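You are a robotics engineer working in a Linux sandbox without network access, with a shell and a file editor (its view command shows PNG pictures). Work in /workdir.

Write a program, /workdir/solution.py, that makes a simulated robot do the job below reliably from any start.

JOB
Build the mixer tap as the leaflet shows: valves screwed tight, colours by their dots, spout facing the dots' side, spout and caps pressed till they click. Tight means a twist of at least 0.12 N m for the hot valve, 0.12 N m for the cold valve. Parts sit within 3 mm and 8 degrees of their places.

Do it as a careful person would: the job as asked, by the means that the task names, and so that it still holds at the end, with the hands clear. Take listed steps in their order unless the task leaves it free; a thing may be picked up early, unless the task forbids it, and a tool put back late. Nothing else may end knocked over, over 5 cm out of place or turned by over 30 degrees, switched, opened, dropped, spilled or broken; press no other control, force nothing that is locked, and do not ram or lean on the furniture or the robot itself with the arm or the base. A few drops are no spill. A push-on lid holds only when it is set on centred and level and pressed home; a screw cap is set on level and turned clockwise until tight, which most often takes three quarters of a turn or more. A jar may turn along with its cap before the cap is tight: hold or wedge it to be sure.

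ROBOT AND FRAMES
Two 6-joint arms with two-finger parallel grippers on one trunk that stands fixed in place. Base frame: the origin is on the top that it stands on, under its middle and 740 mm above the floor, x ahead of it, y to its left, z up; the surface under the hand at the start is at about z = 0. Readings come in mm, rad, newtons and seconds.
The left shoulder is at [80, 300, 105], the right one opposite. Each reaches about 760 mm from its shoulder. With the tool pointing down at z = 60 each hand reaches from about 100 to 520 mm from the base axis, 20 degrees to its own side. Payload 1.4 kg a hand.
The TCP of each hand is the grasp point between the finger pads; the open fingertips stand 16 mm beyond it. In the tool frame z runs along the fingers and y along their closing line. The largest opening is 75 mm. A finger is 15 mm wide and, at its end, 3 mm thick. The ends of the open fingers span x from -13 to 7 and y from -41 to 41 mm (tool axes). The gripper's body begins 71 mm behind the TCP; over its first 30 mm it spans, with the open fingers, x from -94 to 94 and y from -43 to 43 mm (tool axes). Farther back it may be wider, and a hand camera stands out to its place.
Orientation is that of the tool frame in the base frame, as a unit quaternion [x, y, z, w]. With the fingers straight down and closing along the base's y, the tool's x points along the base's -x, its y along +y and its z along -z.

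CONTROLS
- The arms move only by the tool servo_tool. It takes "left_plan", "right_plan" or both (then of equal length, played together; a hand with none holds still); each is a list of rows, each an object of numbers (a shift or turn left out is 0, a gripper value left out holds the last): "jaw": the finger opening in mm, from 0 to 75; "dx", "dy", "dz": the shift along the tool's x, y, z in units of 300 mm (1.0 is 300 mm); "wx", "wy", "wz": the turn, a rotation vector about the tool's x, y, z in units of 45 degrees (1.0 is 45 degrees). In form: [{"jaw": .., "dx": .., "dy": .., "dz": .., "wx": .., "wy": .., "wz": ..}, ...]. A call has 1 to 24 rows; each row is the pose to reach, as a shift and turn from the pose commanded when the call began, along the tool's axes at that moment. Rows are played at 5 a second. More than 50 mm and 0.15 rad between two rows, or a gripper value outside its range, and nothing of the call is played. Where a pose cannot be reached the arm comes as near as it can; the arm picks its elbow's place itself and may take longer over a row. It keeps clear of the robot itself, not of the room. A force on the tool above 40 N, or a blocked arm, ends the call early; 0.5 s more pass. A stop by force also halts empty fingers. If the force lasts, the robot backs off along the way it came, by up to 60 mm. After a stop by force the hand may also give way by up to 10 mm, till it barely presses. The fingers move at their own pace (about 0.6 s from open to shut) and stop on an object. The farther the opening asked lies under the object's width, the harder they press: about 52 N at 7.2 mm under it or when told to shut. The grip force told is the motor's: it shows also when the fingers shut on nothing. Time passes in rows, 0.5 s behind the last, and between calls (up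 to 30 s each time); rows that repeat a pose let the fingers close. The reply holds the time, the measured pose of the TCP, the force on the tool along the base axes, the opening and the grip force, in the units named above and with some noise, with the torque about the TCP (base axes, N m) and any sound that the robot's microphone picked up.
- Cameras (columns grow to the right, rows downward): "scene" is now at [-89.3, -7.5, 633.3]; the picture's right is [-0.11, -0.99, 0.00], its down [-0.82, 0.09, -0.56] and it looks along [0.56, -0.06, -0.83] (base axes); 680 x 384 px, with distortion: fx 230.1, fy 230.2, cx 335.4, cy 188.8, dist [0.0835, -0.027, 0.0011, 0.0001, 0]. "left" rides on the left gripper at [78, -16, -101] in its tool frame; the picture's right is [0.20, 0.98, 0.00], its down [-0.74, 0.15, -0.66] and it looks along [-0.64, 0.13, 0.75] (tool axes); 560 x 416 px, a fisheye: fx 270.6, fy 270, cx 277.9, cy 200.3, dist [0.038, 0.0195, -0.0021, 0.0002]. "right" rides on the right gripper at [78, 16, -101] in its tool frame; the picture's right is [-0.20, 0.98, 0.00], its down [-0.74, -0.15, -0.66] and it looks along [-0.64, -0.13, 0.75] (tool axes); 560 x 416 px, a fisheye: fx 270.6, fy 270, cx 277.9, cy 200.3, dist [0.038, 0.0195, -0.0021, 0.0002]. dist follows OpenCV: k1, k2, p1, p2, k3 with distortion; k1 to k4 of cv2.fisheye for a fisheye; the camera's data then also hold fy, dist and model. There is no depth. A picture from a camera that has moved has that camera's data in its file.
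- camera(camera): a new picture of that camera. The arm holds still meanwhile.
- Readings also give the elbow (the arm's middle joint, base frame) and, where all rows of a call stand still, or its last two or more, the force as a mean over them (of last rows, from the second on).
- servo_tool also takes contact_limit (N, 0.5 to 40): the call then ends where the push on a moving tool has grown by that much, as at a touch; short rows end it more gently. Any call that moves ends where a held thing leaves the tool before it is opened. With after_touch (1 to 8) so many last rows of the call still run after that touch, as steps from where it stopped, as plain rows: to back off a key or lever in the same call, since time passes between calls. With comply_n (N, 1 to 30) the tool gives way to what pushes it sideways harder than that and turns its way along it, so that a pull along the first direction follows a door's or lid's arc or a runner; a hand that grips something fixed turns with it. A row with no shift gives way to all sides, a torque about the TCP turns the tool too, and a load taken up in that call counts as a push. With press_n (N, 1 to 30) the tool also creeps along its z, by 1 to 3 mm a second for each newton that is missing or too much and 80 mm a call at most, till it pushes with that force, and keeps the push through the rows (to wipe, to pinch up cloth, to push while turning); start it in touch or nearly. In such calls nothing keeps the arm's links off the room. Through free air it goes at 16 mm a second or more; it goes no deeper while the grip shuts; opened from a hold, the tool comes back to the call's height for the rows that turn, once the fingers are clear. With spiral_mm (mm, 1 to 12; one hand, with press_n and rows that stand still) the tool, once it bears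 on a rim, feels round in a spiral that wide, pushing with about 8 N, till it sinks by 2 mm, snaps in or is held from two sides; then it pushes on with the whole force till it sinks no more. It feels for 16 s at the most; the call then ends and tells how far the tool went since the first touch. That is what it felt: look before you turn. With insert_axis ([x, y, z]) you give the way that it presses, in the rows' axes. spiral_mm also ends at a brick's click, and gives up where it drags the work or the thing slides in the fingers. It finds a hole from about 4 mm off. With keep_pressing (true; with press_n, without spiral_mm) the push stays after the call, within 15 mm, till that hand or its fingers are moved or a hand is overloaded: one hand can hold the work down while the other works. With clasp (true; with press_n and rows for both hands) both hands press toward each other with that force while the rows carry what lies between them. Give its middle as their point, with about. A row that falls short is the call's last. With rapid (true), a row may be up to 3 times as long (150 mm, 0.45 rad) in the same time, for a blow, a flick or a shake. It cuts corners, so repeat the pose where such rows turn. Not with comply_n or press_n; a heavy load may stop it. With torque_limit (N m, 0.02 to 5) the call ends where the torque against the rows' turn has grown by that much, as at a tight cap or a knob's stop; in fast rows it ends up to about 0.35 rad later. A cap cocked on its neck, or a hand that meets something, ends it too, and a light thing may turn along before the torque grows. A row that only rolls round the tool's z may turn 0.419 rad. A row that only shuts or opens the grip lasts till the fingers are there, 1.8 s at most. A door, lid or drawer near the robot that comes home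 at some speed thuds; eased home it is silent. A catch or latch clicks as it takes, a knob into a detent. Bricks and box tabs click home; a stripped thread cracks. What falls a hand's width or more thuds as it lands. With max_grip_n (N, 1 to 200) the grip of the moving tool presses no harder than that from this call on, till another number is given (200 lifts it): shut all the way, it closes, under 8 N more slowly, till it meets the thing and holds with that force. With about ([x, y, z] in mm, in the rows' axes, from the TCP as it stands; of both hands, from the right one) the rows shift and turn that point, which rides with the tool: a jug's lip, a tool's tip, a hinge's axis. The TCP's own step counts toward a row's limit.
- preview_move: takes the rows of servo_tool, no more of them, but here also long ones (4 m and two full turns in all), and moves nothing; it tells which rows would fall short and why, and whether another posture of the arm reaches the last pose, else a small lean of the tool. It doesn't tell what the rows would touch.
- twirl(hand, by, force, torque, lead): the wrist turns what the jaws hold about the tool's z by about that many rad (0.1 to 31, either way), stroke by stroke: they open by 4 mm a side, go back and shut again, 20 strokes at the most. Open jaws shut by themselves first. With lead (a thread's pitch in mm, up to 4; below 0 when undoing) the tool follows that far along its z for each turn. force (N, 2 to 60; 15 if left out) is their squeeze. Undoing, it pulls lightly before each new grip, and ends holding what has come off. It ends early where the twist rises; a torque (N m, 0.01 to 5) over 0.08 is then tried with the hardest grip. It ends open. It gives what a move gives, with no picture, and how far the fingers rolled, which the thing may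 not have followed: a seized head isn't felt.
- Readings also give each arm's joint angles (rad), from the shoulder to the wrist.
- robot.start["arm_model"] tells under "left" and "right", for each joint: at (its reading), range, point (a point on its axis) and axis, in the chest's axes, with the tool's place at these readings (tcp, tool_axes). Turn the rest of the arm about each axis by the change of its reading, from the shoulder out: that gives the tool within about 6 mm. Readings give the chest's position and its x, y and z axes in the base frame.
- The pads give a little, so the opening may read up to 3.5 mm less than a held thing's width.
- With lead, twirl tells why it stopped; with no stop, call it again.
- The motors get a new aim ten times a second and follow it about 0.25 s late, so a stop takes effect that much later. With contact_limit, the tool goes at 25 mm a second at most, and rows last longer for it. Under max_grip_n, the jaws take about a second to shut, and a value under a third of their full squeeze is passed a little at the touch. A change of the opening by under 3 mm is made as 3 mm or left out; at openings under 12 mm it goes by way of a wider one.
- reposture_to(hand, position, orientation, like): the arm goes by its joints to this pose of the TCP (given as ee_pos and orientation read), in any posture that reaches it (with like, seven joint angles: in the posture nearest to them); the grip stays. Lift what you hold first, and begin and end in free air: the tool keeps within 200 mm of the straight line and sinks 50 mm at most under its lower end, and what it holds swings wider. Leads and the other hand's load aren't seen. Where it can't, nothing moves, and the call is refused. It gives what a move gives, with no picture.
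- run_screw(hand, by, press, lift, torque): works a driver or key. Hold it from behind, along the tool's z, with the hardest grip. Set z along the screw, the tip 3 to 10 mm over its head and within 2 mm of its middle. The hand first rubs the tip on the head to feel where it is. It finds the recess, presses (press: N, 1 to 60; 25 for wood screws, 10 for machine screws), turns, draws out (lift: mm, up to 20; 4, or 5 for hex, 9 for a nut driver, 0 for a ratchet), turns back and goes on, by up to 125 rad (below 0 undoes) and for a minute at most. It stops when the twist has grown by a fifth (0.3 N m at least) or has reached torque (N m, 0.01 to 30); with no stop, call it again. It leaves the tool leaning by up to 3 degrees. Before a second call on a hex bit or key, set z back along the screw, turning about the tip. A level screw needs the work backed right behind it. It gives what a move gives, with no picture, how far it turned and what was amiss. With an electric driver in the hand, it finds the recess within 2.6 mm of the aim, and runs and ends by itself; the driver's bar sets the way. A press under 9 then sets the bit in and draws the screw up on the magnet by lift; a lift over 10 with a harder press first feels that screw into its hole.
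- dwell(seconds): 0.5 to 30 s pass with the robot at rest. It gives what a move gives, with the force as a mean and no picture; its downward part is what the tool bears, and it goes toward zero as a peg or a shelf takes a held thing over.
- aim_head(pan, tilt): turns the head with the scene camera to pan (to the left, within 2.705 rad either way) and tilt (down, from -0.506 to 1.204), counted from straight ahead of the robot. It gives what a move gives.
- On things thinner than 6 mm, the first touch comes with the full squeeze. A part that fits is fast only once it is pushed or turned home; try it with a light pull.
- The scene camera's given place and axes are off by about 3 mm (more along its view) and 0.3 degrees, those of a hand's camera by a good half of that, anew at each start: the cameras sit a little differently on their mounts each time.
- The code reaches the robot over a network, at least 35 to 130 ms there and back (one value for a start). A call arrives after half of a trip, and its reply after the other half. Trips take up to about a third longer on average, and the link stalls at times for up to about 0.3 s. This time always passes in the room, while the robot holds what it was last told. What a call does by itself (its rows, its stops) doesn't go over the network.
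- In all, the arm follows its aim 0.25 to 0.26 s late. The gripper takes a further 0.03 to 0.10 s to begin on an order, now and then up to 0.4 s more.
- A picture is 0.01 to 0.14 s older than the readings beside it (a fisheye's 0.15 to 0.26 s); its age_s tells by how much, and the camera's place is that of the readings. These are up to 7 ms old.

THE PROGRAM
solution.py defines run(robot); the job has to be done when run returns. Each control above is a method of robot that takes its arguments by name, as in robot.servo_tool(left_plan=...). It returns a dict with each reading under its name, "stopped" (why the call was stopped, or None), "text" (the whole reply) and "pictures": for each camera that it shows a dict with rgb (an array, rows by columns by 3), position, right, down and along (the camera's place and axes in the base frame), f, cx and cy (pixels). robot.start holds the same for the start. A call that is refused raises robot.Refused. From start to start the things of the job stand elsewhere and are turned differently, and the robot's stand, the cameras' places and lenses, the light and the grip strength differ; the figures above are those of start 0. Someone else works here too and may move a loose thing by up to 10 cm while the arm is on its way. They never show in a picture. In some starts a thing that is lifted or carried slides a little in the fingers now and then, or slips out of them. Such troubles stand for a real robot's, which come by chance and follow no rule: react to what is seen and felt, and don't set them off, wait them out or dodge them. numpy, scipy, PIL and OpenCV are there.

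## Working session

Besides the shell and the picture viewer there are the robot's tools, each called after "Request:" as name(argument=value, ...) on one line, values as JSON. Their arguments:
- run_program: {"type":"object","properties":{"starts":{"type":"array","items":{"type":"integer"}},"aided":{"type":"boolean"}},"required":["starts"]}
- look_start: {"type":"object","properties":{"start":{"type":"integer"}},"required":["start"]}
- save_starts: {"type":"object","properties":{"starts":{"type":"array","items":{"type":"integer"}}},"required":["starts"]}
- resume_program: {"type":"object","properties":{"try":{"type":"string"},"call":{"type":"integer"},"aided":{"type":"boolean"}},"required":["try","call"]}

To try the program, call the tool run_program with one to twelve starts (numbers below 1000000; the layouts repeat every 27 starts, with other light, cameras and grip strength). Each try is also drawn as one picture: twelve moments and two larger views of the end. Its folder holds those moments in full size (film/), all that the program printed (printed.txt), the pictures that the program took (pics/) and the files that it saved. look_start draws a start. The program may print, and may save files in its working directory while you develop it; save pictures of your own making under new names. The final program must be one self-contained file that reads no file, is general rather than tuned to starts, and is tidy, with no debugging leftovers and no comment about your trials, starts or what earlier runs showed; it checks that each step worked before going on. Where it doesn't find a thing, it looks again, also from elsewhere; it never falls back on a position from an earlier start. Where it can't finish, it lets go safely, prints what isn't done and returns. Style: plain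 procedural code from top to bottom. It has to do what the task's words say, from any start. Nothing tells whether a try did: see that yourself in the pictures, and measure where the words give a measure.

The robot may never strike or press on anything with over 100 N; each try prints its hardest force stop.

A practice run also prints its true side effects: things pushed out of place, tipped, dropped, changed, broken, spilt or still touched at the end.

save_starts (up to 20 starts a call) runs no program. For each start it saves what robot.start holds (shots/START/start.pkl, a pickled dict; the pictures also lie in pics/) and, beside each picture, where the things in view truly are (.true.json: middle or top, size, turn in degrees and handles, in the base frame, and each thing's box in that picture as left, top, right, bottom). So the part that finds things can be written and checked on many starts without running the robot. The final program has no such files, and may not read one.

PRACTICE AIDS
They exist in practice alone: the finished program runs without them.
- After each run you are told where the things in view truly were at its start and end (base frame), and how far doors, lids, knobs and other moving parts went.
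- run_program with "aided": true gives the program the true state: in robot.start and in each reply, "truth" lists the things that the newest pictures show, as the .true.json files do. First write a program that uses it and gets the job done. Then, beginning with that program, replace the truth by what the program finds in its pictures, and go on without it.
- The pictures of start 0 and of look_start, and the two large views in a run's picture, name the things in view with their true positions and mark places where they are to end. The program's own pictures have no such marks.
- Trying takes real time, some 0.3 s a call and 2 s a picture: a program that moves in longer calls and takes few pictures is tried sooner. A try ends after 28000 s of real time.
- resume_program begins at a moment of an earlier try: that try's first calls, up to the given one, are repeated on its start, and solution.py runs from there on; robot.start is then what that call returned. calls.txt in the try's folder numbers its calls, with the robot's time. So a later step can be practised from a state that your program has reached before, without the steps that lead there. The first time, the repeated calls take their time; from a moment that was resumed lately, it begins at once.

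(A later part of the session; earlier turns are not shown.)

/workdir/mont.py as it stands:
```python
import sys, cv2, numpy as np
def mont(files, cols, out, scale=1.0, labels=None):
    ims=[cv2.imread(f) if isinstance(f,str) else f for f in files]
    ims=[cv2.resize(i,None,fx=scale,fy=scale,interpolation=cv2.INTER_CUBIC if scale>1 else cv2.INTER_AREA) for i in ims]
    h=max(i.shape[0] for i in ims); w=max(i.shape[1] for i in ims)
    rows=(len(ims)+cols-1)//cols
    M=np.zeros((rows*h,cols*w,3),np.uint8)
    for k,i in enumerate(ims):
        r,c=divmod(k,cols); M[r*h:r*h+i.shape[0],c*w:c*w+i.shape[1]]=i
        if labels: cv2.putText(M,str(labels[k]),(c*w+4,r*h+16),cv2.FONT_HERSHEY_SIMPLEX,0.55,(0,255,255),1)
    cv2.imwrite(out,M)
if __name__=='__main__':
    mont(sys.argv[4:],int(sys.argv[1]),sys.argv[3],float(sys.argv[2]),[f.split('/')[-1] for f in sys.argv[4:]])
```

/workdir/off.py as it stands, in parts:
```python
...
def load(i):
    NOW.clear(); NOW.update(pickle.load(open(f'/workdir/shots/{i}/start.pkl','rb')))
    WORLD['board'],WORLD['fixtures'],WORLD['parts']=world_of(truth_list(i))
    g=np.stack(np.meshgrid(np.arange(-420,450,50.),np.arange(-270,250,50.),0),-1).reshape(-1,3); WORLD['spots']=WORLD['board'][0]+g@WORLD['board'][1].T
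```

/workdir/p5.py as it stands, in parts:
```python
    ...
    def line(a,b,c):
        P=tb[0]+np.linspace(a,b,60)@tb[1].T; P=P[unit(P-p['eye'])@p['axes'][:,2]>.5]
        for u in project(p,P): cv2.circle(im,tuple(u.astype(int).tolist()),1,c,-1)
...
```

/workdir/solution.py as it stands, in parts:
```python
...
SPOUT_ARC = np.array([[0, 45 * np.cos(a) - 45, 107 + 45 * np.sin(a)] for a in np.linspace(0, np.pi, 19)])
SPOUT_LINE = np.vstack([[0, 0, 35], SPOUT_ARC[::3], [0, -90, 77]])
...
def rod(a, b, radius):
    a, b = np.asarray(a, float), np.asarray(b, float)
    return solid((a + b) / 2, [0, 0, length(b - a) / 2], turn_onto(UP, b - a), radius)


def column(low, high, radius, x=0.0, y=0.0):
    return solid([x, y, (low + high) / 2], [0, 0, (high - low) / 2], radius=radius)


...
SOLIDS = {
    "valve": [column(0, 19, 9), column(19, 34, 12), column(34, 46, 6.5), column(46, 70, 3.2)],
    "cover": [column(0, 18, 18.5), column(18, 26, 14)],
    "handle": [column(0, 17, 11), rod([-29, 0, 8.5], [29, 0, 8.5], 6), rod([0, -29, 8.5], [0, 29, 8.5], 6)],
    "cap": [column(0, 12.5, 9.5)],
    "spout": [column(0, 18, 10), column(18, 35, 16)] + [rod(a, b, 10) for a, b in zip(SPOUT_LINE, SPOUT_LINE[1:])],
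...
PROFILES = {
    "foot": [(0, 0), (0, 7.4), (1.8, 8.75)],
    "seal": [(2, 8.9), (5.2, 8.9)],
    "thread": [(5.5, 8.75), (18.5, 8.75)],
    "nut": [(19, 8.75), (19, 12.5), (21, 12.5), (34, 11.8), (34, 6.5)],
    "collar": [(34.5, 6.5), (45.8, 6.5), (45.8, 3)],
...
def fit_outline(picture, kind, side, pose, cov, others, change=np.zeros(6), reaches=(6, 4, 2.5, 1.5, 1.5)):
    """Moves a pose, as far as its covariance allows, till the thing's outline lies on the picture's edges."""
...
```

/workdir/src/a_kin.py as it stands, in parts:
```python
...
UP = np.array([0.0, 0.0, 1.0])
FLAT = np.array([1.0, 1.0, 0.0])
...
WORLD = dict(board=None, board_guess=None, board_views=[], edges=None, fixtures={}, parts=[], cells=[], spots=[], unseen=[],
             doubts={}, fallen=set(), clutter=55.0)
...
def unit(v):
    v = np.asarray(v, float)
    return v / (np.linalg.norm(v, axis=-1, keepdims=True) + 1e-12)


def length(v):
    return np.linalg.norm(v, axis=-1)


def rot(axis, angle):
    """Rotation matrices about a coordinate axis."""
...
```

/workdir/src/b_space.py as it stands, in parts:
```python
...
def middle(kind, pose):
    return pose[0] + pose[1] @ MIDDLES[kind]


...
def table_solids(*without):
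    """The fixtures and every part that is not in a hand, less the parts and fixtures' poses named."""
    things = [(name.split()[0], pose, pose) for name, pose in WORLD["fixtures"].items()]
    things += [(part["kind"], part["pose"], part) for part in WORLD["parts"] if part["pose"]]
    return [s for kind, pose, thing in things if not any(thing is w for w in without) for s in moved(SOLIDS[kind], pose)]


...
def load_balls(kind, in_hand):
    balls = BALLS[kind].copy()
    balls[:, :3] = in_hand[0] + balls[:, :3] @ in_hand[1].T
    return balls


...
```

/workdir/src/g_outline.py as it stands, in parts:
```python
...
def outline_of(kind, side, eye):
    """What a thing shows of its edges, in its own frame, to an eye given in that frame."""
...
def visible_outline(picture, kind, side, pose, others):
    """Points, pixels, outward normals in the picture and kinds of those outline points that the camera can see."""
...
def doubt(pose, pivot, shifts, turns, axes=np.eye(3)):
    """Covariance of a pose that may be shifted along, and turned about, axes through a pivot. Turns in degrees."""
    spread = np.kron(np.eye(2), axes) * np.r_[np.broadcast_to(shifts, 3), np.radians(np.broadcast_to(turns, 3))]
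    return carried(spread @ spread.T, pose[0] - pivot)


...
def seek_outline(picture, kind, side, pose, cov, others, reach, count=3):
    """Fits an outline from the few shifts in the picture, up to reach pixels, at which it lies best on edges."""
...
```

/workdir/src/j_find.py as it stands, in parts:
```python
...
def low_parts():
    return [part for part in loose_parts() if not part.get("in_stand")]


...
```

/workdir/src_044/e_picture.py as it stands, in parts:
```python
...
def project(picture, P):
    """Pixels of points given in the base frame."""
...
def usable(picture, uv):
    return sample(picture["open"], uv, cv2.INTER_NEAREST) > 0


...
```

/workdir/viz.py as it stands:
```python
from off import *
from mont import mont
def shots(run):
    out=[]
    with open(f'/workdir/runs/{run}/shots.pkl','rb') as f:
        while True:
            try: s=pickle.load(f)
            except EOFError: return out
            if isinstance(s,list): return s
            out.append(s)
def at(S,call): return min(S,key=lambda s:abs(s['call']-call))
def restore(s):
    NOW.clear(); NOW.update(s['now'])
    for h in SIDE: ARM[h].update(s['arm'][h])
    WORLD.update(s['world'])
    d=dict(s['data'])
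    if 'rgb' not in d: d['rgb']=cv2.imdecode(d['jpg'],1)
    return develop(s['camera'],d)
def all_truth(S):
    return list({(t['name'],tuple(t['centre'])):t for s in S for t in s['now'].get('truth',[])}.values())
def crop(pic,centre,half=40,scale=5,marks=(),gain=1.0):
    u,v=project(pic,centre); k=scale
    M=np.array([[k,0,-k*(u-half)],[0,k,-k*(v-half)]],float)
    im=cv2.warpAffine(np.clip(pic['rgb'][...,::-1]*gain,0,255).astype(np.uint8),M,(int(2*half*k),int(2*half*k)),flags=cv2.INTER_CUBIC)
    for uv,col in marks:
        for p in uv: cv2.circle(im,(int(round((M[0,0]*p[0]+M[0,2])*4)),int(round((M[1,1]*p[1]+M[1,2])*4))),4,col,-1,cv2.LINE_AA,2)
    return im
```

```bash
cd /workdir; cat > d5.py <<'E'
from viz import *
rows=pickle.load(open('flips.pkl','rb')); ims=[]
for a in sys.argv[1:]:
    r,c=a.split(':')
    k,tilt,run,c,t,s=[x for x in rows if x[2].endswith('start'+r) and x[3]==int(c)][0]
    pic=restore(s); WORLD['fallen']={k}; C=np.array(t['centre'],float); WORLD['fixtures'].pop('block 2',None)
    WORLD['parts']=[p for p in WORLD['parts'] if p['pose'] and length(middle(p['kind'],p['pose'])-C)>30]
    others=table_solids(*low_parts())
    best=None
    for way in (-1,1):
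        axes=rot(2,np.radians(t['yaw'])+(way<0)*np.pi)@rot(1,way*np.radians(t['tilt']))
        pose=(C-axes@[0,-44.5,80.5],axes)
        f=seek_outline(pic,k,None,pose,doubt(pose,C,[6,6,3],[2,2,4]),others,12,3)
        if best is None or f['merit']>best[0]['merit']: best=(f,pose)
    f,pose=best
    print(a,t['centre'],t['yaw'],t['tilt'],'range',int(length(pic['eye']-C)),'share %.2f sup %d merit %d'%(f['share'],f['support'],f['merit']),np.round(f['change'][:3],1),np.round(np.degrees(f['change'][3:]),1))
    marks=[(visible_outline(pic,k,None,f['pose'],others)[1],(0,255,0)),(visible_outline(pic,k,None,pose,others)[1],(0,0,255))]
    ims.append(crop(pic,C,125,2,marks[:1]))
while len(ims)%3: ims.append(ims[0]*0)
cv2.imwrite('v/a.png',np.vstack([np.hstack(ims[k:k+3]) for k in range(0,len(ims),3)]))
E
python3 d5.py 14:102 15:108 15:113 17:97 5:181 9:141
```

```text
14:102 [414.0, -402.0, 13.0] -177.0 93 range 236 share 0.21 sup 29 merit -19 [-0.5 -3.3  1.4] [ 0.   0.  -1.6]
15:108 [249.0, -259.0, 13.0] 66.0 93 range 262 share 0.31 sup 77 merit -12 [-13.5   1.   -2. ] [-0.9  0.8 -2.8]
15:113 [249.0, -259.0, 13.0] 66.0 93 range 193 share 0.30 sup 64 merit -13 [-7.   2.1 -6.9] [ 2.3 -0.3 -1.4]
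17:97 [46.0, 202.0, 40.0] -110.0 89 range 219 share 0.11 sup 24 merit -53 [-5.2  9.4  1.1] [0.2 0.3 0.4]
5:181 [294.0, -478.0, 13.0] 141.0 93 range 178 share 0.17 sup 23 merit -25 [-2.7  2.2  0.6] [-0.3  0.   1.7]
9:141 [-144.0, 180.0, 13.0] 114.0 93 range 167 share 0.33 sup 55 merit -3 [-2.8  1.1  1.5] [-0.4 -0.7  1.6]
```

View /workdir/v/a.png

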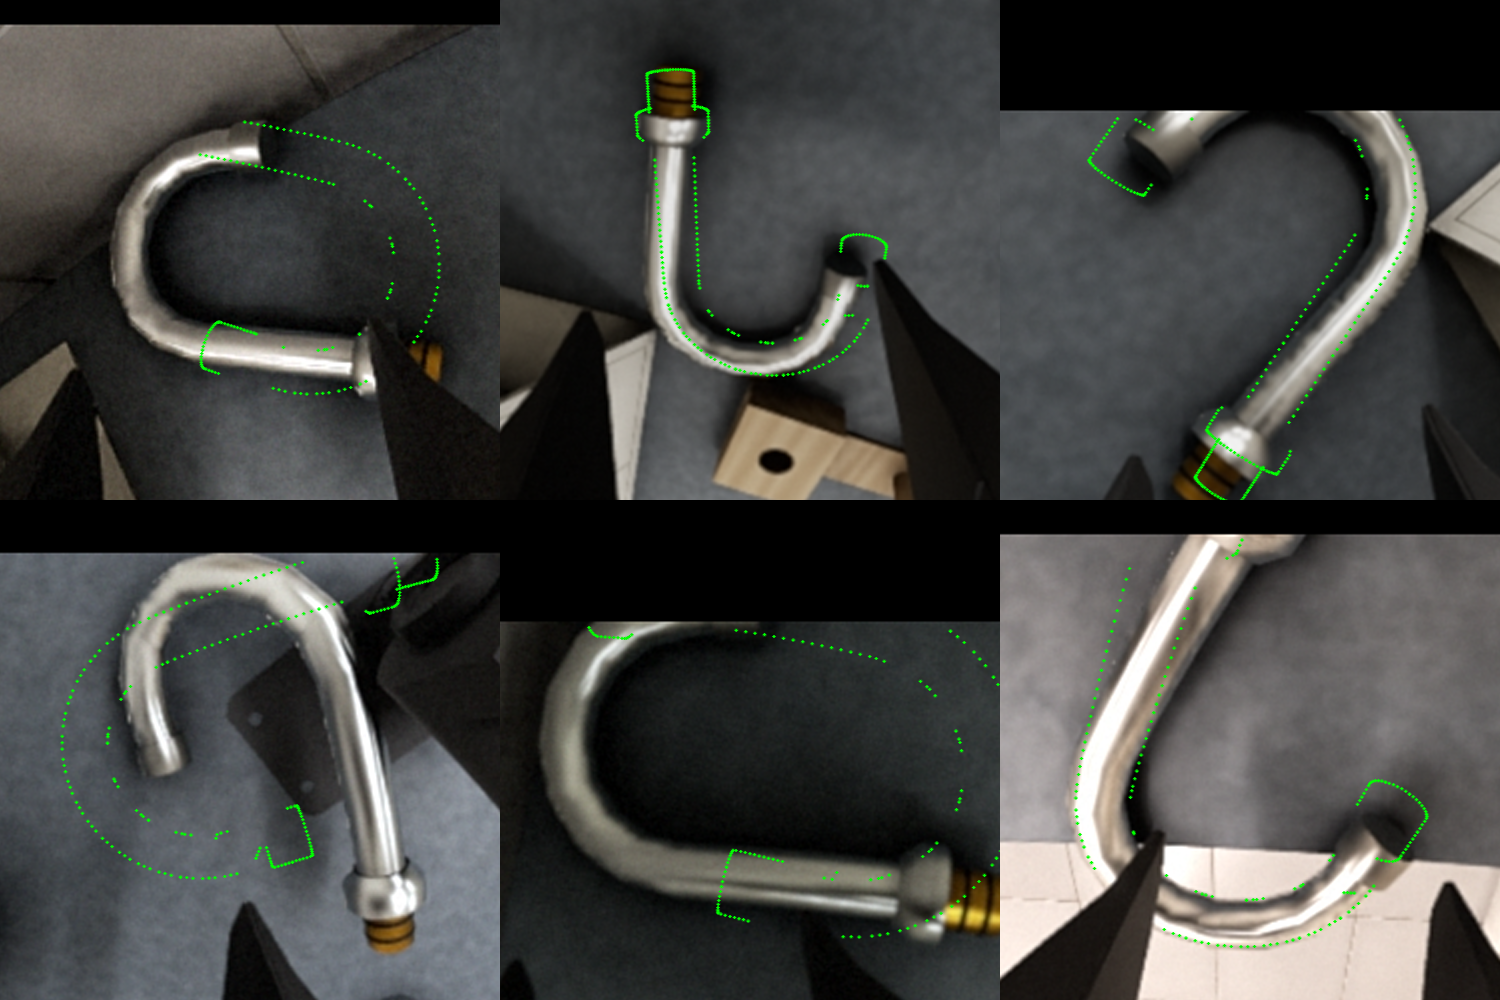

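```bash
cd /workdir; cat > d6.py <<'E'
from viz import *
rows=pickle.load(open('flips.pkl','rb')); ims=[]
for a in sys.argv[1:]:
    r,c=a.split(':')
    k,tilt,run,c,t,s=[x for x in rows if x[2].endswith('start'+r) and x[3]==int(c)][0]
    pic=restore(s); C=np.array(t['centre'],float)
    best=None
    # orient by brass
    ticks=np.arange(-100,100,0.4)
    def warp(R):
        g=np.stack(np.meshgrid(ticks,-ticks,0),-1)[:,:,0]
        P=C*FLAT+g@R.T+11*UP
        uv=project(pic,P).astype(np.float32)
        return cv2.remap(pic['rgb'][...,::-1].astype(np.uint8),uv[...,0],uv[...,1],cv2.INTER_CUBIC)
    im=warp(rot(2,np.radians(t['yaw'])))
    for v in range(0,500,25):
        cv2.line(im,(v,0),(v,499),(0,90,0) if v!=250 else (0,200,0),1); cv2.line(im,(0,v),(499,v),(0,90,0) if v!=250 else (0,200,0),1)
    ims.append(im); print(a,t)
while len(ims)%3: ims.append(ims[0]*0)
cv2.imwrite('v/a.png',np.vstack([np.hstack(ims[k:k+3]) for k in range(0,len(ims),3)]))
E
python3 d6.py 14:102 15:108 15:110 14:99 5:179 9:139 | cut -c1-220
```

```text
14:102 {'name': 'spout', 'centre': [414.0, -402.0, 13.0], 'size': [32.0, 118.0, 161.0], 'yaw': -177.0, 'tilt': 93, 'foot_top_z': [-8.0, 34.0]}
15:108 {'name': 'spout', 'centre': [249.0, -259.0, 13.0], 'size': [32.0, 118.0, 161.0], 'yaw': 66.0, 'tilt': 93, 'foot_top_z': [-8.0, 34.0]}
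15:110 {'name': 'spout', 'centre': [249.0, -259.0, 13.0], 'size': [32.0, 118.0, 161.0], 'yaw': 66.0, 'tilt': 93, 'foot_top_z': [-8.0, 34.0]}
14:99 {'name': 'spout', 'centre': [414.0, -402.0, 13.0], 'size': [32.0, 118.0, 161.0], 'yaw': -177.0, 'tilt': 93, 'foot_top_z': [-8.0, 34.0]}
5:179 {'name': 'spout', 'centre': [294.0, -478.0, 13.0], 'size': [32.0, 118.0, 161.0], 'yaw': 141.0, 'tilt': 93, 'foot_top_z': [-8.0, 34.0]}
9:139 {'name': 'spout', 'centre': [-144.0, 180.0, 13.0], 'size': [32.0, 118.0, 161.0], 'yaw': 114.0, 'tilt': 93, 'foot_top_z': [-8.0, 34.0]}
```

View /workdir/v/a.png

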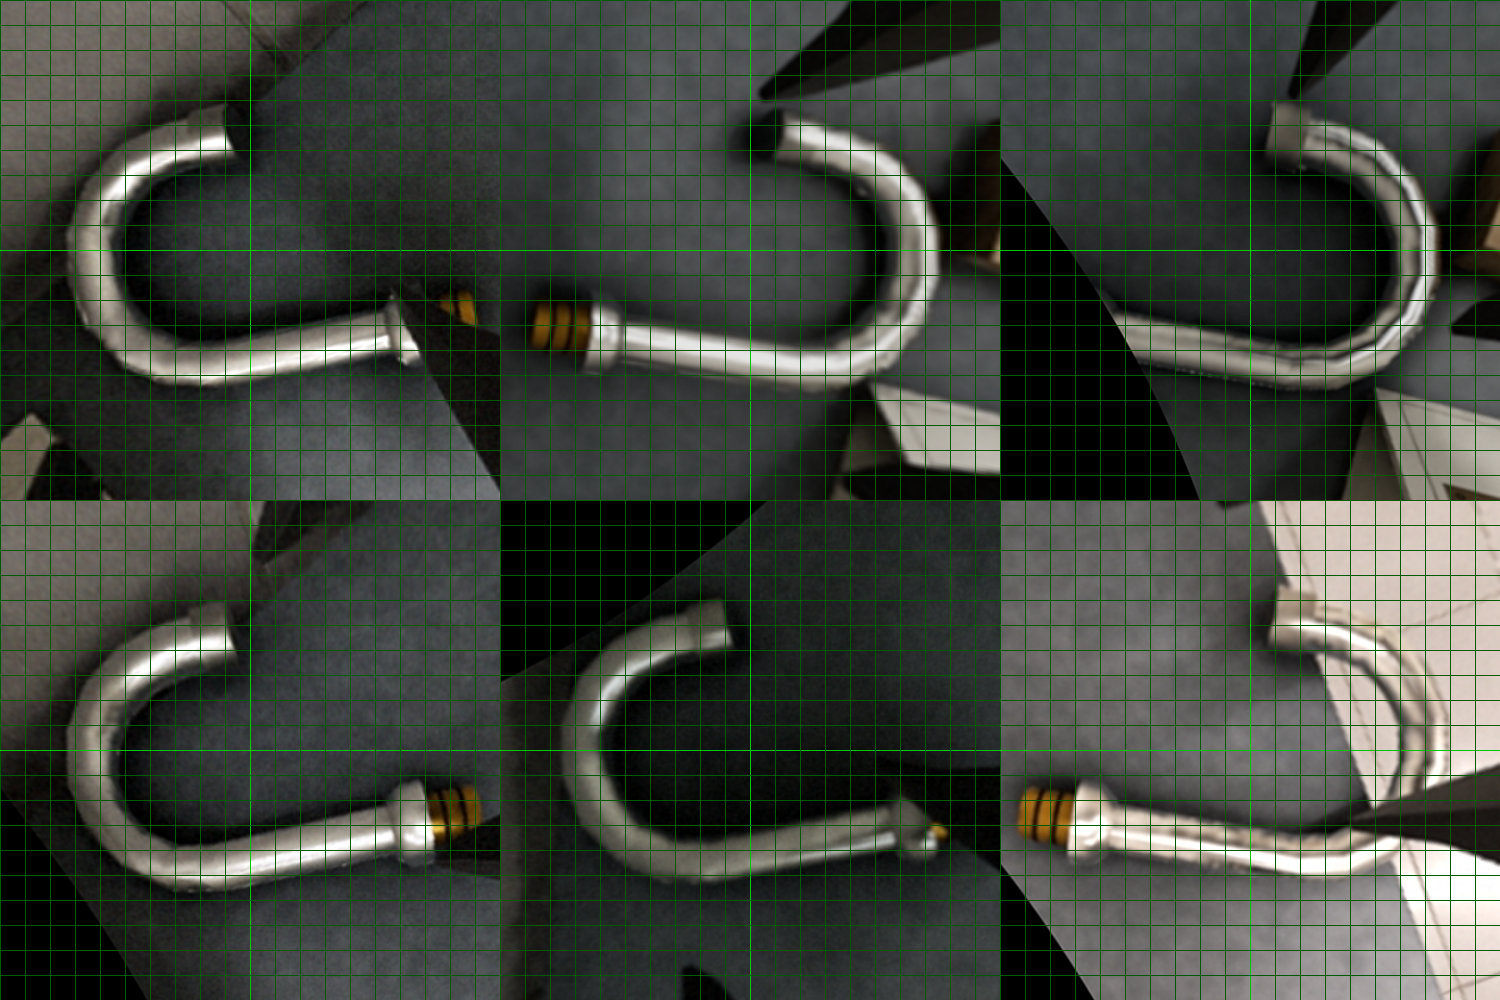

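```bash
cd /workdir; sed -n 1,14p src/b_space.py; sed -n 50,110p src/b_space.py; ls runs | tail -40 | tr '\n' ' '; cat q37.py
```

```text
# ------------------------------------------------------------------ shapes

# A part's frame has its origin under its foot and z along its axis. The spout's outlet lies toward -y.
# The board's frame has x from the red dot to the blue one, and the dots toward -y.
SOCKET_X = {"hot": -75.0, "cold": 75.0, None: 0.0}
SOCKET_TOP = 61.0
STEPS = [(kind, side) for kind in ("valve", "cover", "handle", "cap") for side in ("hot", "cold")] + [("spout", None)]
SEAT_Z = {"valve": 42.0, "cover": 62.0, "handle": 88.5, "cap": 106.5, "spout": 43.0}
STEM_TOP = 112.0
BLOCK_HOLES = (-40.0, 40.0)
HOLE_FLOOR = 7.0
SPOUT_ARC = np.array([[0, 45 * np.cos(a) - 45, 107 + 45 * np.sin(a)] for a in np.linspace(0, np.pi, 19)])
SPOUT_LINE = np.vstack([[0, 0, 35], SPOUT_ARC[::3], [0, -90, 77]])
MIDDLES = {"valve": 35 * UP, "cover": 13 * UP, "handle": 8.5 * UP, "cap": 6 * UP, "spout": np.array([0, -35, 80.0])}

def moved(solids, pose):
    return [(pose[0] + pose[1] @ c, half, pose[1] @ R, radius) for c, half, R, radius in solids]


def solid_distance(shape, P):
    centre, half, R, radius = shape
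    q = np.abs((P - centre) @ R) - half
    x, y, z = q[..., 0], q[..., 1], q[..., 2]
    across = np.hypot(np.maximum(x, 0), np.maximum(y, 0)) + np.minimum(np.maximum(x, y), 0) - radius
    return np.hypot(np.maximum(across, 0), np.maximum(z, 0)) + np.minimum(np.maximum(across, z), 0)


SOLIDS = {
    "valve": [column(0, 19, 9), column(19, 34, 12), column(34, 46, 6.5), column(46, 70, 3.2)],
    "cover": [column(0, 18, 18.5), column(18, 26, 14)],
    "handle": [column(0, 17, 11), rod([-29, 0, 8.5], [29, 0, 8.5], 6), rod([0, -29, 8.5], [0, 29, 8.5], 6)],
    "cap": [column(0, 12.5, 9.5)],
    "spout": [column(0, 18, 10), column(18, 35, 16)] + [rod(a, b, 10) for a, b in zip(SPOUT_LINE, SPOUT_LINE[1:])],
    "board": [solid([0, 0, 7.5], [134.5, 54.4, 7.5]), solid([0, 0, 25.5], [100, 26, 10.5])]
             + [column(30, SOCKET_TOP, 19, x) for x in SOCKET_X.values()],
    "block": [solid([0, 0, 13], [75, 30, 13])],
    "stand": [solid([0, 0, 13], [35, 30, 13]), solid([0, -68, 3], [19.5, 39, 3]), column(0, 82, 8, 0, -90)],
    "leaflet": [solid([0, -24, 130], [210, 10, 150], rot(0, -0.468)), solid([0, 25, 50], [210, 72, 50]),
                solid([0, 35, 160], [210, 42, 70])],
    "wall": [solid([0, 300, 400], [2000, 300, 600])],
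}
# Balls (x, y, z, radius) that fill a part while it is carried.
BALLS = {
    "valve": np.array([[0, 0, z, r] for z, r in ((6, 9), (14, 9), (26, 12), (40, 7), (52, 5), (65, 5))], float),
    "cover": np.array([[x, y, 11, 11] for x, y in ((8, 0), (-8, 0), (0, 8), (0, -8))] + [[0, 0, 14, 13]], float),
    "handle": np.array([[x, y, 8.5, 8] for x, y in ((0, 0), (22, 0), (-22, 0), (0, 22), (0, -22))], float),
    "cap": np.array([[x, y, 6, 6] for x, y in ((4, 0), (-4, 0), (0, 4), (0, -4))], float),
    "spout": np.array([[0, 0, 9, 10], [0, 0, 26, 16], [0, 0, 55, 11], [0, 0, 80, 11], [0, -90, 85, 12]]
                      + [[*p, 12] for p in SPOUT_LINE[1:-1]], float),
}
POST = [column(0, 35, 50), column(0, 110, 38), rod([-3, 0, 100], [-180, 0, 640], 22)]
HEAD = [column(600, 720, 60, -130)]
FINGER = np.array([(x, r, z, r) for z, r, back, count in (
    (14.5, 1.5, -11, 4), (9, 2, -18, 5), (2, 2.5, -25, 5), (-6, 3.5, -33, 5), (-15, 5, -42, 4), (-26, 7, -54, 4),
    (-38, 10, -74, 4), (-52, 14, -99, 4)) for x in np.linspace(5 - r, back + r, count)])
ARM_RADII = np.array([39.0] * 5 + [37.0] * 5 + [45.0, 37.0, 37.0, 37.0])


def tool_balls(hand, jaw):
    """Balls that fill the fingers, the gripper's body and the camera, in the tool frame."""
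    finger, s = FINGER + [0, jaw / 2, 0, 0], SIDE[hand]
    body = [(x, y, -72, 12) for x in (-90, -65, -37, -9) for y in (-39, -13, 13, 39)]
    body += [(-44, 0, z, 31) for z in (-100, -125, -150, -175)] + [(-86, 0, -95, 18), (85, -17 * s, -105, 18)]
    body += [(85 - d, -17 * s * (1 - d / 130), -105 - 0.15 * d, 7) for d in (22, 36, 50, 64, 78, 92)]
    return np.vstack([finger, finger * [1, -1, 1, 1], body])


def arm_balls(hand, q, fix=None):
    fix = ARM[hand]["fix"] if fix is None else fix
    pose, (shoulder, elbow, wrist, knuckle, link) = forward(hand, q + fix[:6])
    knee = wrist - 245 * (link @ rot(1, -q[..., 3]))[..., 2]
    points = [shoulder + t * (elbow - shoulder) for t in (0.2, 0.4, 0.6, 0.8, 1)]
    points += [knee + t * (wrist - knee) for t in (0, 0.2, 0.4, 0.6, 0.8, 1)]
    points += [wrist + 35 * link[..., 2], knuckle - 55 * link[..., 0], knuckle - 78 * link[..., 0]]
    share = np.linspace(0, 1, len(points))[:, None]
037_start9 038_start7 039_start7 040_start7 041_start16 041_start19 041_start4 041_start5 041_start6 041_start8 042_start0 042_start1 042_start19 042_start2 042_start4 042_start8 043_start0 043_start1 043_start16 043_start4 043_start6 043_start8 044_start10 044_start11 044_start12 044_start13 044_start2 044_start3 044_start4 044_start8 045_start0 046_start0 047_start3 048_start14 048_start15 048_start17 048_start5 048_start7 048_start9 049_start9 from viz import *
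ims=[]
for a in sys.argv[1:]:
  run,calls=a.split(':'); S=shots(run)
  for c in calls.split(','):
    s=at(S,int(c)); hand=[h for h in SIDE if s['arm'][h]['held']][0]; pic=restore(s); part=ARM[hand]['held']; board=WORLD['board']
    seen,blur=board_in(pic); over=chain(seen,inverse(board)); pose=chain(over,held_pose(hand)); blur=carried(blur,pose[0]-seen[0])
    way=pose[0]-pic['eye']; blur=blur+doubt(pose,pose[0],length(way)/SHARPNESS,0.3,turn_onto(UP,way))
    f=seek_outline(pic,part['kind'],part['side'],pose,grip_doubt(hand,2,3)+blur,table_solids(),10)
    P,uv,n,k=visible_outline(pic,part['kind'],part['side'],f['pose'],table_solids()); r=np.max([edge_response(pic,uv+d*n,n,k) for d in(-.7,0,.7)],0)
    half=270*48/length(way)
    im=crop(pic,pose[0]+25*UP,half,190/half,[(uv[r>.1],(0,255,0)),(uv[r<=.1],(255,0,255))]); cv2.putText(im,'%s %d'%(run[4:],s['call']),(5,20),0,.6,(0,255,255),2); ims.append(im[:379,:379])
n=min(4,len(ims))
while len(ims)%n: ims.append(ims[0]*0)
cv2.imwrite('v/a.png',np.vstack([np.hstack(ims[k:k+n]) for k in range(0,len(ims),n)]))
```

```bash
cd /workdir; cat > d7.py <<'E'
from viz import *
ims=[]
for run in ('044_start10','044_start12','044_start13','044_start2','044_start8','043_start0'):
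    S=shots(run); best=None
    for s in S:
        if s['camera']=='scene' or not s['arm'][s['camera']]['calibrated']: continue
        W=s['world']; sp=[p for p in W['parts'] if p['kind']=='spout' and p['pose']]
        if not sp: continue
        pic=restore(s); pose=sp[0]['pose']; P=load_balls('spout',pose)[:,:3]
        if usable(pic,project(pic,P)).all():
            way=unit(P.mean(0)-pic['eye']); sc=abs(way@pose[1][:,0])*300/max(length(P.mean(0)-pic['eye']),250)
            if best is None or sc>best[0]: best=(sc,s,pose)
    if not best: continue
    sc,s,pose=best; pic=restore(s)
    f=seek_outline(pic,'spout',None,pose,doubt(pose,pose[0],[5,5,3],[1,1,4]),[],12,4)
    print(run,s['call'],round(sc,2),round(f['share'],2),np.round(f['change'][:3],1))
    C=middle('spout',pose); half=270*105/length(C-pic['eye'])
    ims.append(crop(pic,C,half,250/half,[(visible_outline(pic,'spout',None,f['pose'],[])[1],(0,255,0))])[:499,:499])
while len(ims)%3: ims.append(ims[0]*0)
cv2.imwrite('v/a.png',np.vstack([np.hstack(ims[k:k+3]) for k in range(0,len(ims),3)]))
E
python3 d7.py
```

```text
044_start10 1175 0.88 0.48 [-1.4  2.9 -3.4]
044_start12 580 1.02 0.33 [ 5.6 -3.4  4.3]
044_start13 670 0.72 0.51 [ 3.2 -0.4 -1.9]
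044_start2 235 0.59 0.46 [ 1.5 -9.2 -0.6]
044_start8 646 1.16 0.38 [ 0.8 -1.4  2.5]
043_start0 703 0.86 0.47 [-1.7  0.4  1.4]
```

View /workdir/v/a.png

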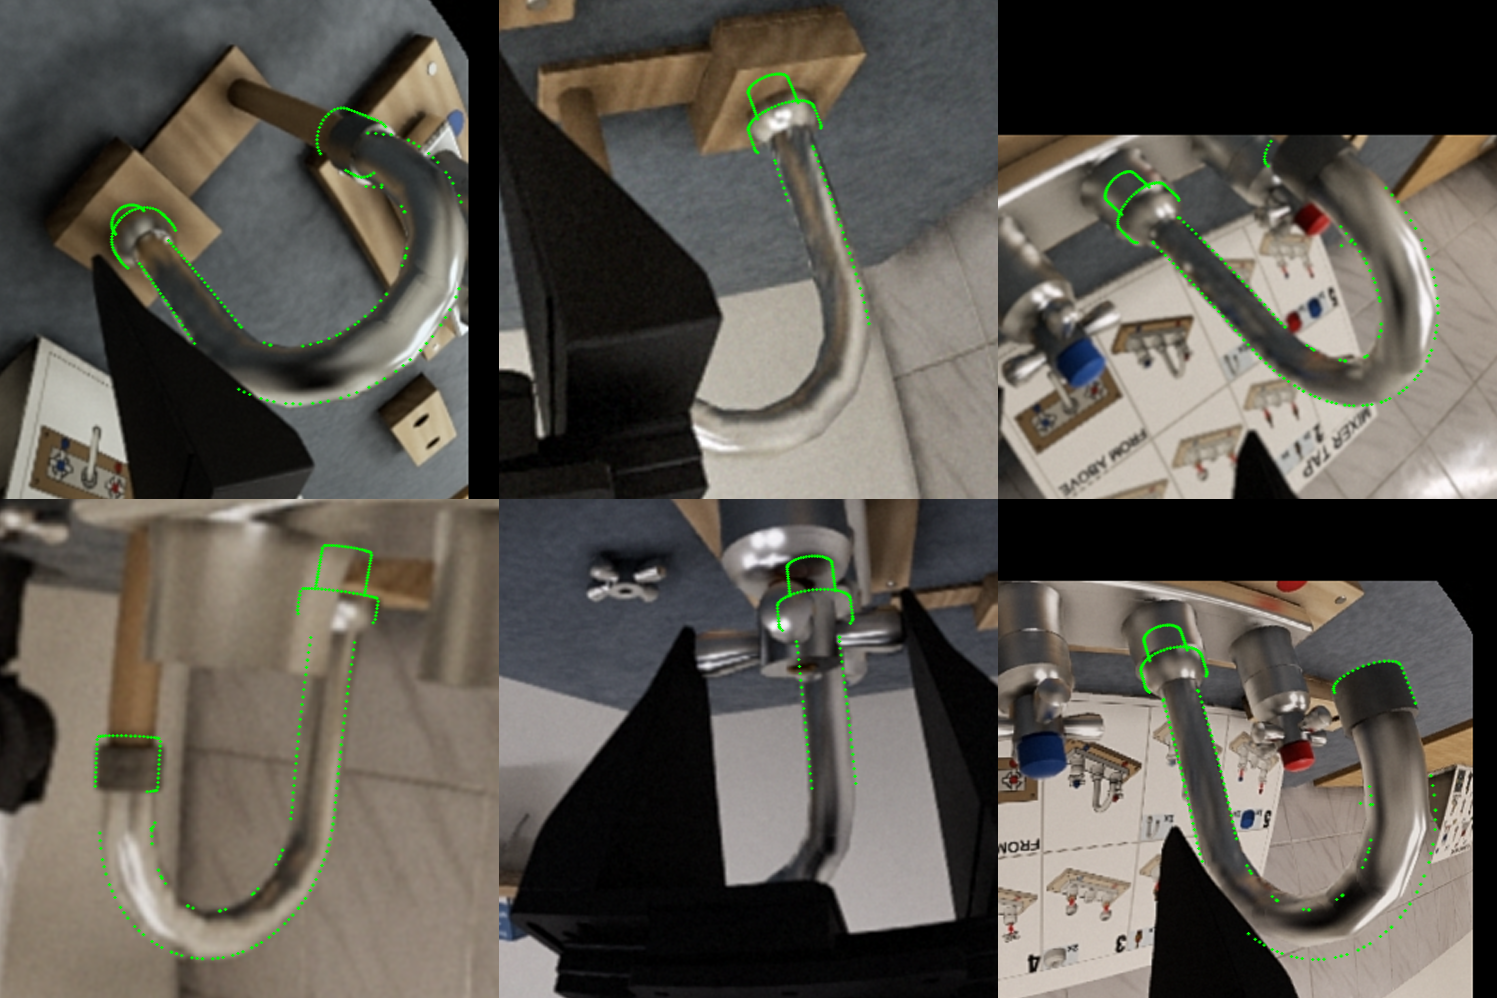

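```bash
cd /workdir; cat > d8.py <<'E'
from viz import *
import solution as S_
from multiprocessing import Pool
rows=pickle.load(open('flips.pkl','rb')); cases=[]
def setm(yo,ze,zs,zc,b0):
    r=yo/2
    S_.SPOUT_ARC=np.array([[0,r*np.cos(a)-r,zc+r*np.sin(a)] for a in np.linspace(0,np.pi,19)])
    S_.SPOUT_LINE=np.vstack([[0,0,35],S_.SPOUT_ARC[::3],[0,-yo,zs-18]])
    S_.PROFILES['outlet']=[(ze,0),(ze,10.8),(zs,10.8),(zs,9)]
    S_.PROFILES['spigot']=[(0,0),(0,10),(b0-.5,10)]; S_.PROFILES['bulb']=[(b0,10),(b0,15.9),(b0+9,15.9),(b0+16.5,9)]
    S_.SOLIDS['spout']=[column(0,b0,10),column(b0,b0+17,16)]+[rod(a,b,10) for a,b in zip(S_.SPOUT_LINE,list(S_.SPOUT_LINE[1:-1])+[[0,-yo,ze]])]
setm(91,82,97,106.5,18)
for a in '14:96 14:99 14:102 15:108 15:110 15:113 5:179 5:181 9:139 9:143 7:90 7:94 7:126'.split():
    r,c=a.split(':')
    k,tilt,run,c,t,s=[x for x in rows if x[2].endswith('start'+r) and x[3]==int(c)][0]
    pic=restore(s); C=np.array(t['centre'],float); fits=[]
    for way in (-1,1):
      for base in (0,np.pi):
        for d in (-10,10):
            axes=rot(2,np.radians(t['yaw']+d)+base)@rot(1,way*np.radians(93)); pose=(C-axes@[0,-43,80.5],axes)
            fits.append(seek_outline(pic,k,None,pose,doubt(pose,C,[8,8,8],[1,1,4]),[],16,3))
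    f=max(fits,key=lambda f:f['merit']); print(a,round(f['share'],2),int(f['support']),np.round(f['change'][:3]))
    if f['share']>0.45 and f['support']>60: cases.append((pic,f['pose']))
def score(p):
    setm(*p); return sum(fit_outline(pic,'spout',None,pose,doubt(pose,middle('spout',pose),[4,4,6],[1,1,2]),[],reaches=(4,2.5,1.5,1.5))['merit'] for pic,pose in cases)
p=np.array([91,82,97,106.5,18.]); print(len(cases),score(p),score([90,77,94,107,18]))
for it in range(3):
    for i in range(5):
        ds=np.array([-2,-1,0,1,2])/(it+1); v=[score(p+d*np.eye(5)[i]) for d in ds]; p[i]+=ds[np.argmax(v)]
    print(p.round(1),max(v))
E
python3 d8.py
```

```text
14:96 0.65 129 [  2.  -5. -11.]
14:99 0.56 129 [-2. -4. -8.]
14:102 0.58 116 [-3. -2. -8.]
15:108 0.5 133 [ 5. -0. -9.]
15:110 0.51 84 [-2. -4. -3.]
15:113 0.53 116 [ 1.  0. -6.]
5:179 0.49 91 [-5. -4. -6.]
5:181 0.56 127 [-4. -2. -6.]
9:139 0.41 101 [-2. -1. -1.]
9:143 0.55 138 [-1. -2.  0.]
7:90 0.59 154 [-4.  2. -4.]
7:94 0.56 142 [-3.  0. -5.]Traceback (most recent call last):
  File "/workdir/d8.py", line 22, in <module>
    f=max(fits,key=lambda f:f['merit']); print(a,round(f['share'],2),int(f['support']),np.round(f['change'][:3]))
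                                                                                                ~^^^^^^^^^^
KeyError: 'change'
```

```bash
cd /workdir; sed -i "s/ 7:126'/'/; s/    f=max(fits,key=lambda f:f\['merit'\]); print.*/    f=max(fits,key=lambda f:f['merit'])/" d8.py; python3 d8.py
```

```text
11 509.12636725686053 509.12636725686053
[ 89.   80.   95.  104.5  16. ] 509.12636725686053
[ 88.   79.   94.  103.5  15. ] 509.12636725686053
[ 87.3  78.3  93.3 102.8  14.3] 509.12636725686053
```

```bash
cd /workdir; cat off.py; sed -i 's/^import solution as S_/class S_: pass/' d8.py; python3 - <<'E'
s=open('/workdir/d8.py').read()
s=s.replace("class S_: pass","import types\nclass NS:\n    def __setattr__(s,k,v): outline_of.__globals__[k]=v\n    def __getattr__(s,k): return outline_of.__globals__[k]\nS_=NS()")
open('/workdir/d8.py','w').write(s)
E
python3 d8.py
```

```text
import glob,json,pickle,time,sys
import numpy as np
for f in sorted(glob.glob('/workdir/'+__import__('os').environ.get('SRC','src')+'/[a-y]_*.py')): exec(compile(open(f).read(),f,'exec'))
np.set_printoptions(precision=2,suppress=True,linewidth=170)
KINDS={'valve cover':'cover','cross handle':'handle','hot valve':'valve','cold valve':'valve','index cap':'cap','spout':'spout'}
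def truth_pose(t):
    R=rot(2,np.radians(t['yaw']))@rot(1,np.radians(t['tilt'])); c=np.array(t['centre'],float); k=KINDS.get(t['name'])
    if k=='spout': return c-R@[0,-44.5,80.5],R
    if k is None: return c*FLAT,R
    return c-R[:,2]*{'valve':35,'cover':13,'handle':8.5,'cap':6.25}[k],R
def truth_list(i):
    T={}
    for c in ['scene','left','right']:
        for t in json.load(open(f'/workdir/shots/{i}/pics/000_{c}.true.json'))['things']: T[(t['name'],tuple(t['centre']))]=t
    return list(T.values())
def world_of(T):
    sp=[t for t in T if t['name']=='spout'][0]; B=rot(2,np.radians(sp['yaw'])); b=np.array(sp['centre'])*FLAT-B@[200,105,0]
    board=(b,B); F=dict(board=board,block=chain(board,(np.array([-250.,90,0]),np.eye(3))),stand=(truth_pose(sp)[0]*FLAT,B),wall=chain(board,(np.array([0,480.,0]),np.eye(3))))
    P=[]
    for t in T:
        if t['name']=='tap leaflet': F['leaflet']=truth_pose(t)
        else: P.append(dict(kind=KINDS[t['name']],side=t['name'].split()[0] if KINDS[t['name']]=='valve' else None,pose=truth_pose(t),seated=False))
    return board,F,P
def load(i):
    NOW.clear(); NOW.update(pickle.load(open(f'/workdir/shots/{i}/start.pkl','rb')))
    WORLD['board'],WORLD['fixtures'],WORLD['parts']=world_of(truth_list(i))
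    g=np.stack(np.meshgrid(np.arange(-420,450,50.),np.arange(-270,250,50.),0),-1).reshape(-1,3); WORLD['spots']=WORLD['board'][0]+g@WORLD['board'][1].T
10 508.96499119164264 469.290002583629
[ 92.   82.   96.  105.5  20. ] 565.697145102662
[ 91.   81.5  95.5 106.5  20. ] 597.3366817026788
[ 91.   81.5  95.5 106.2  19.7] 610.2009435757025
```

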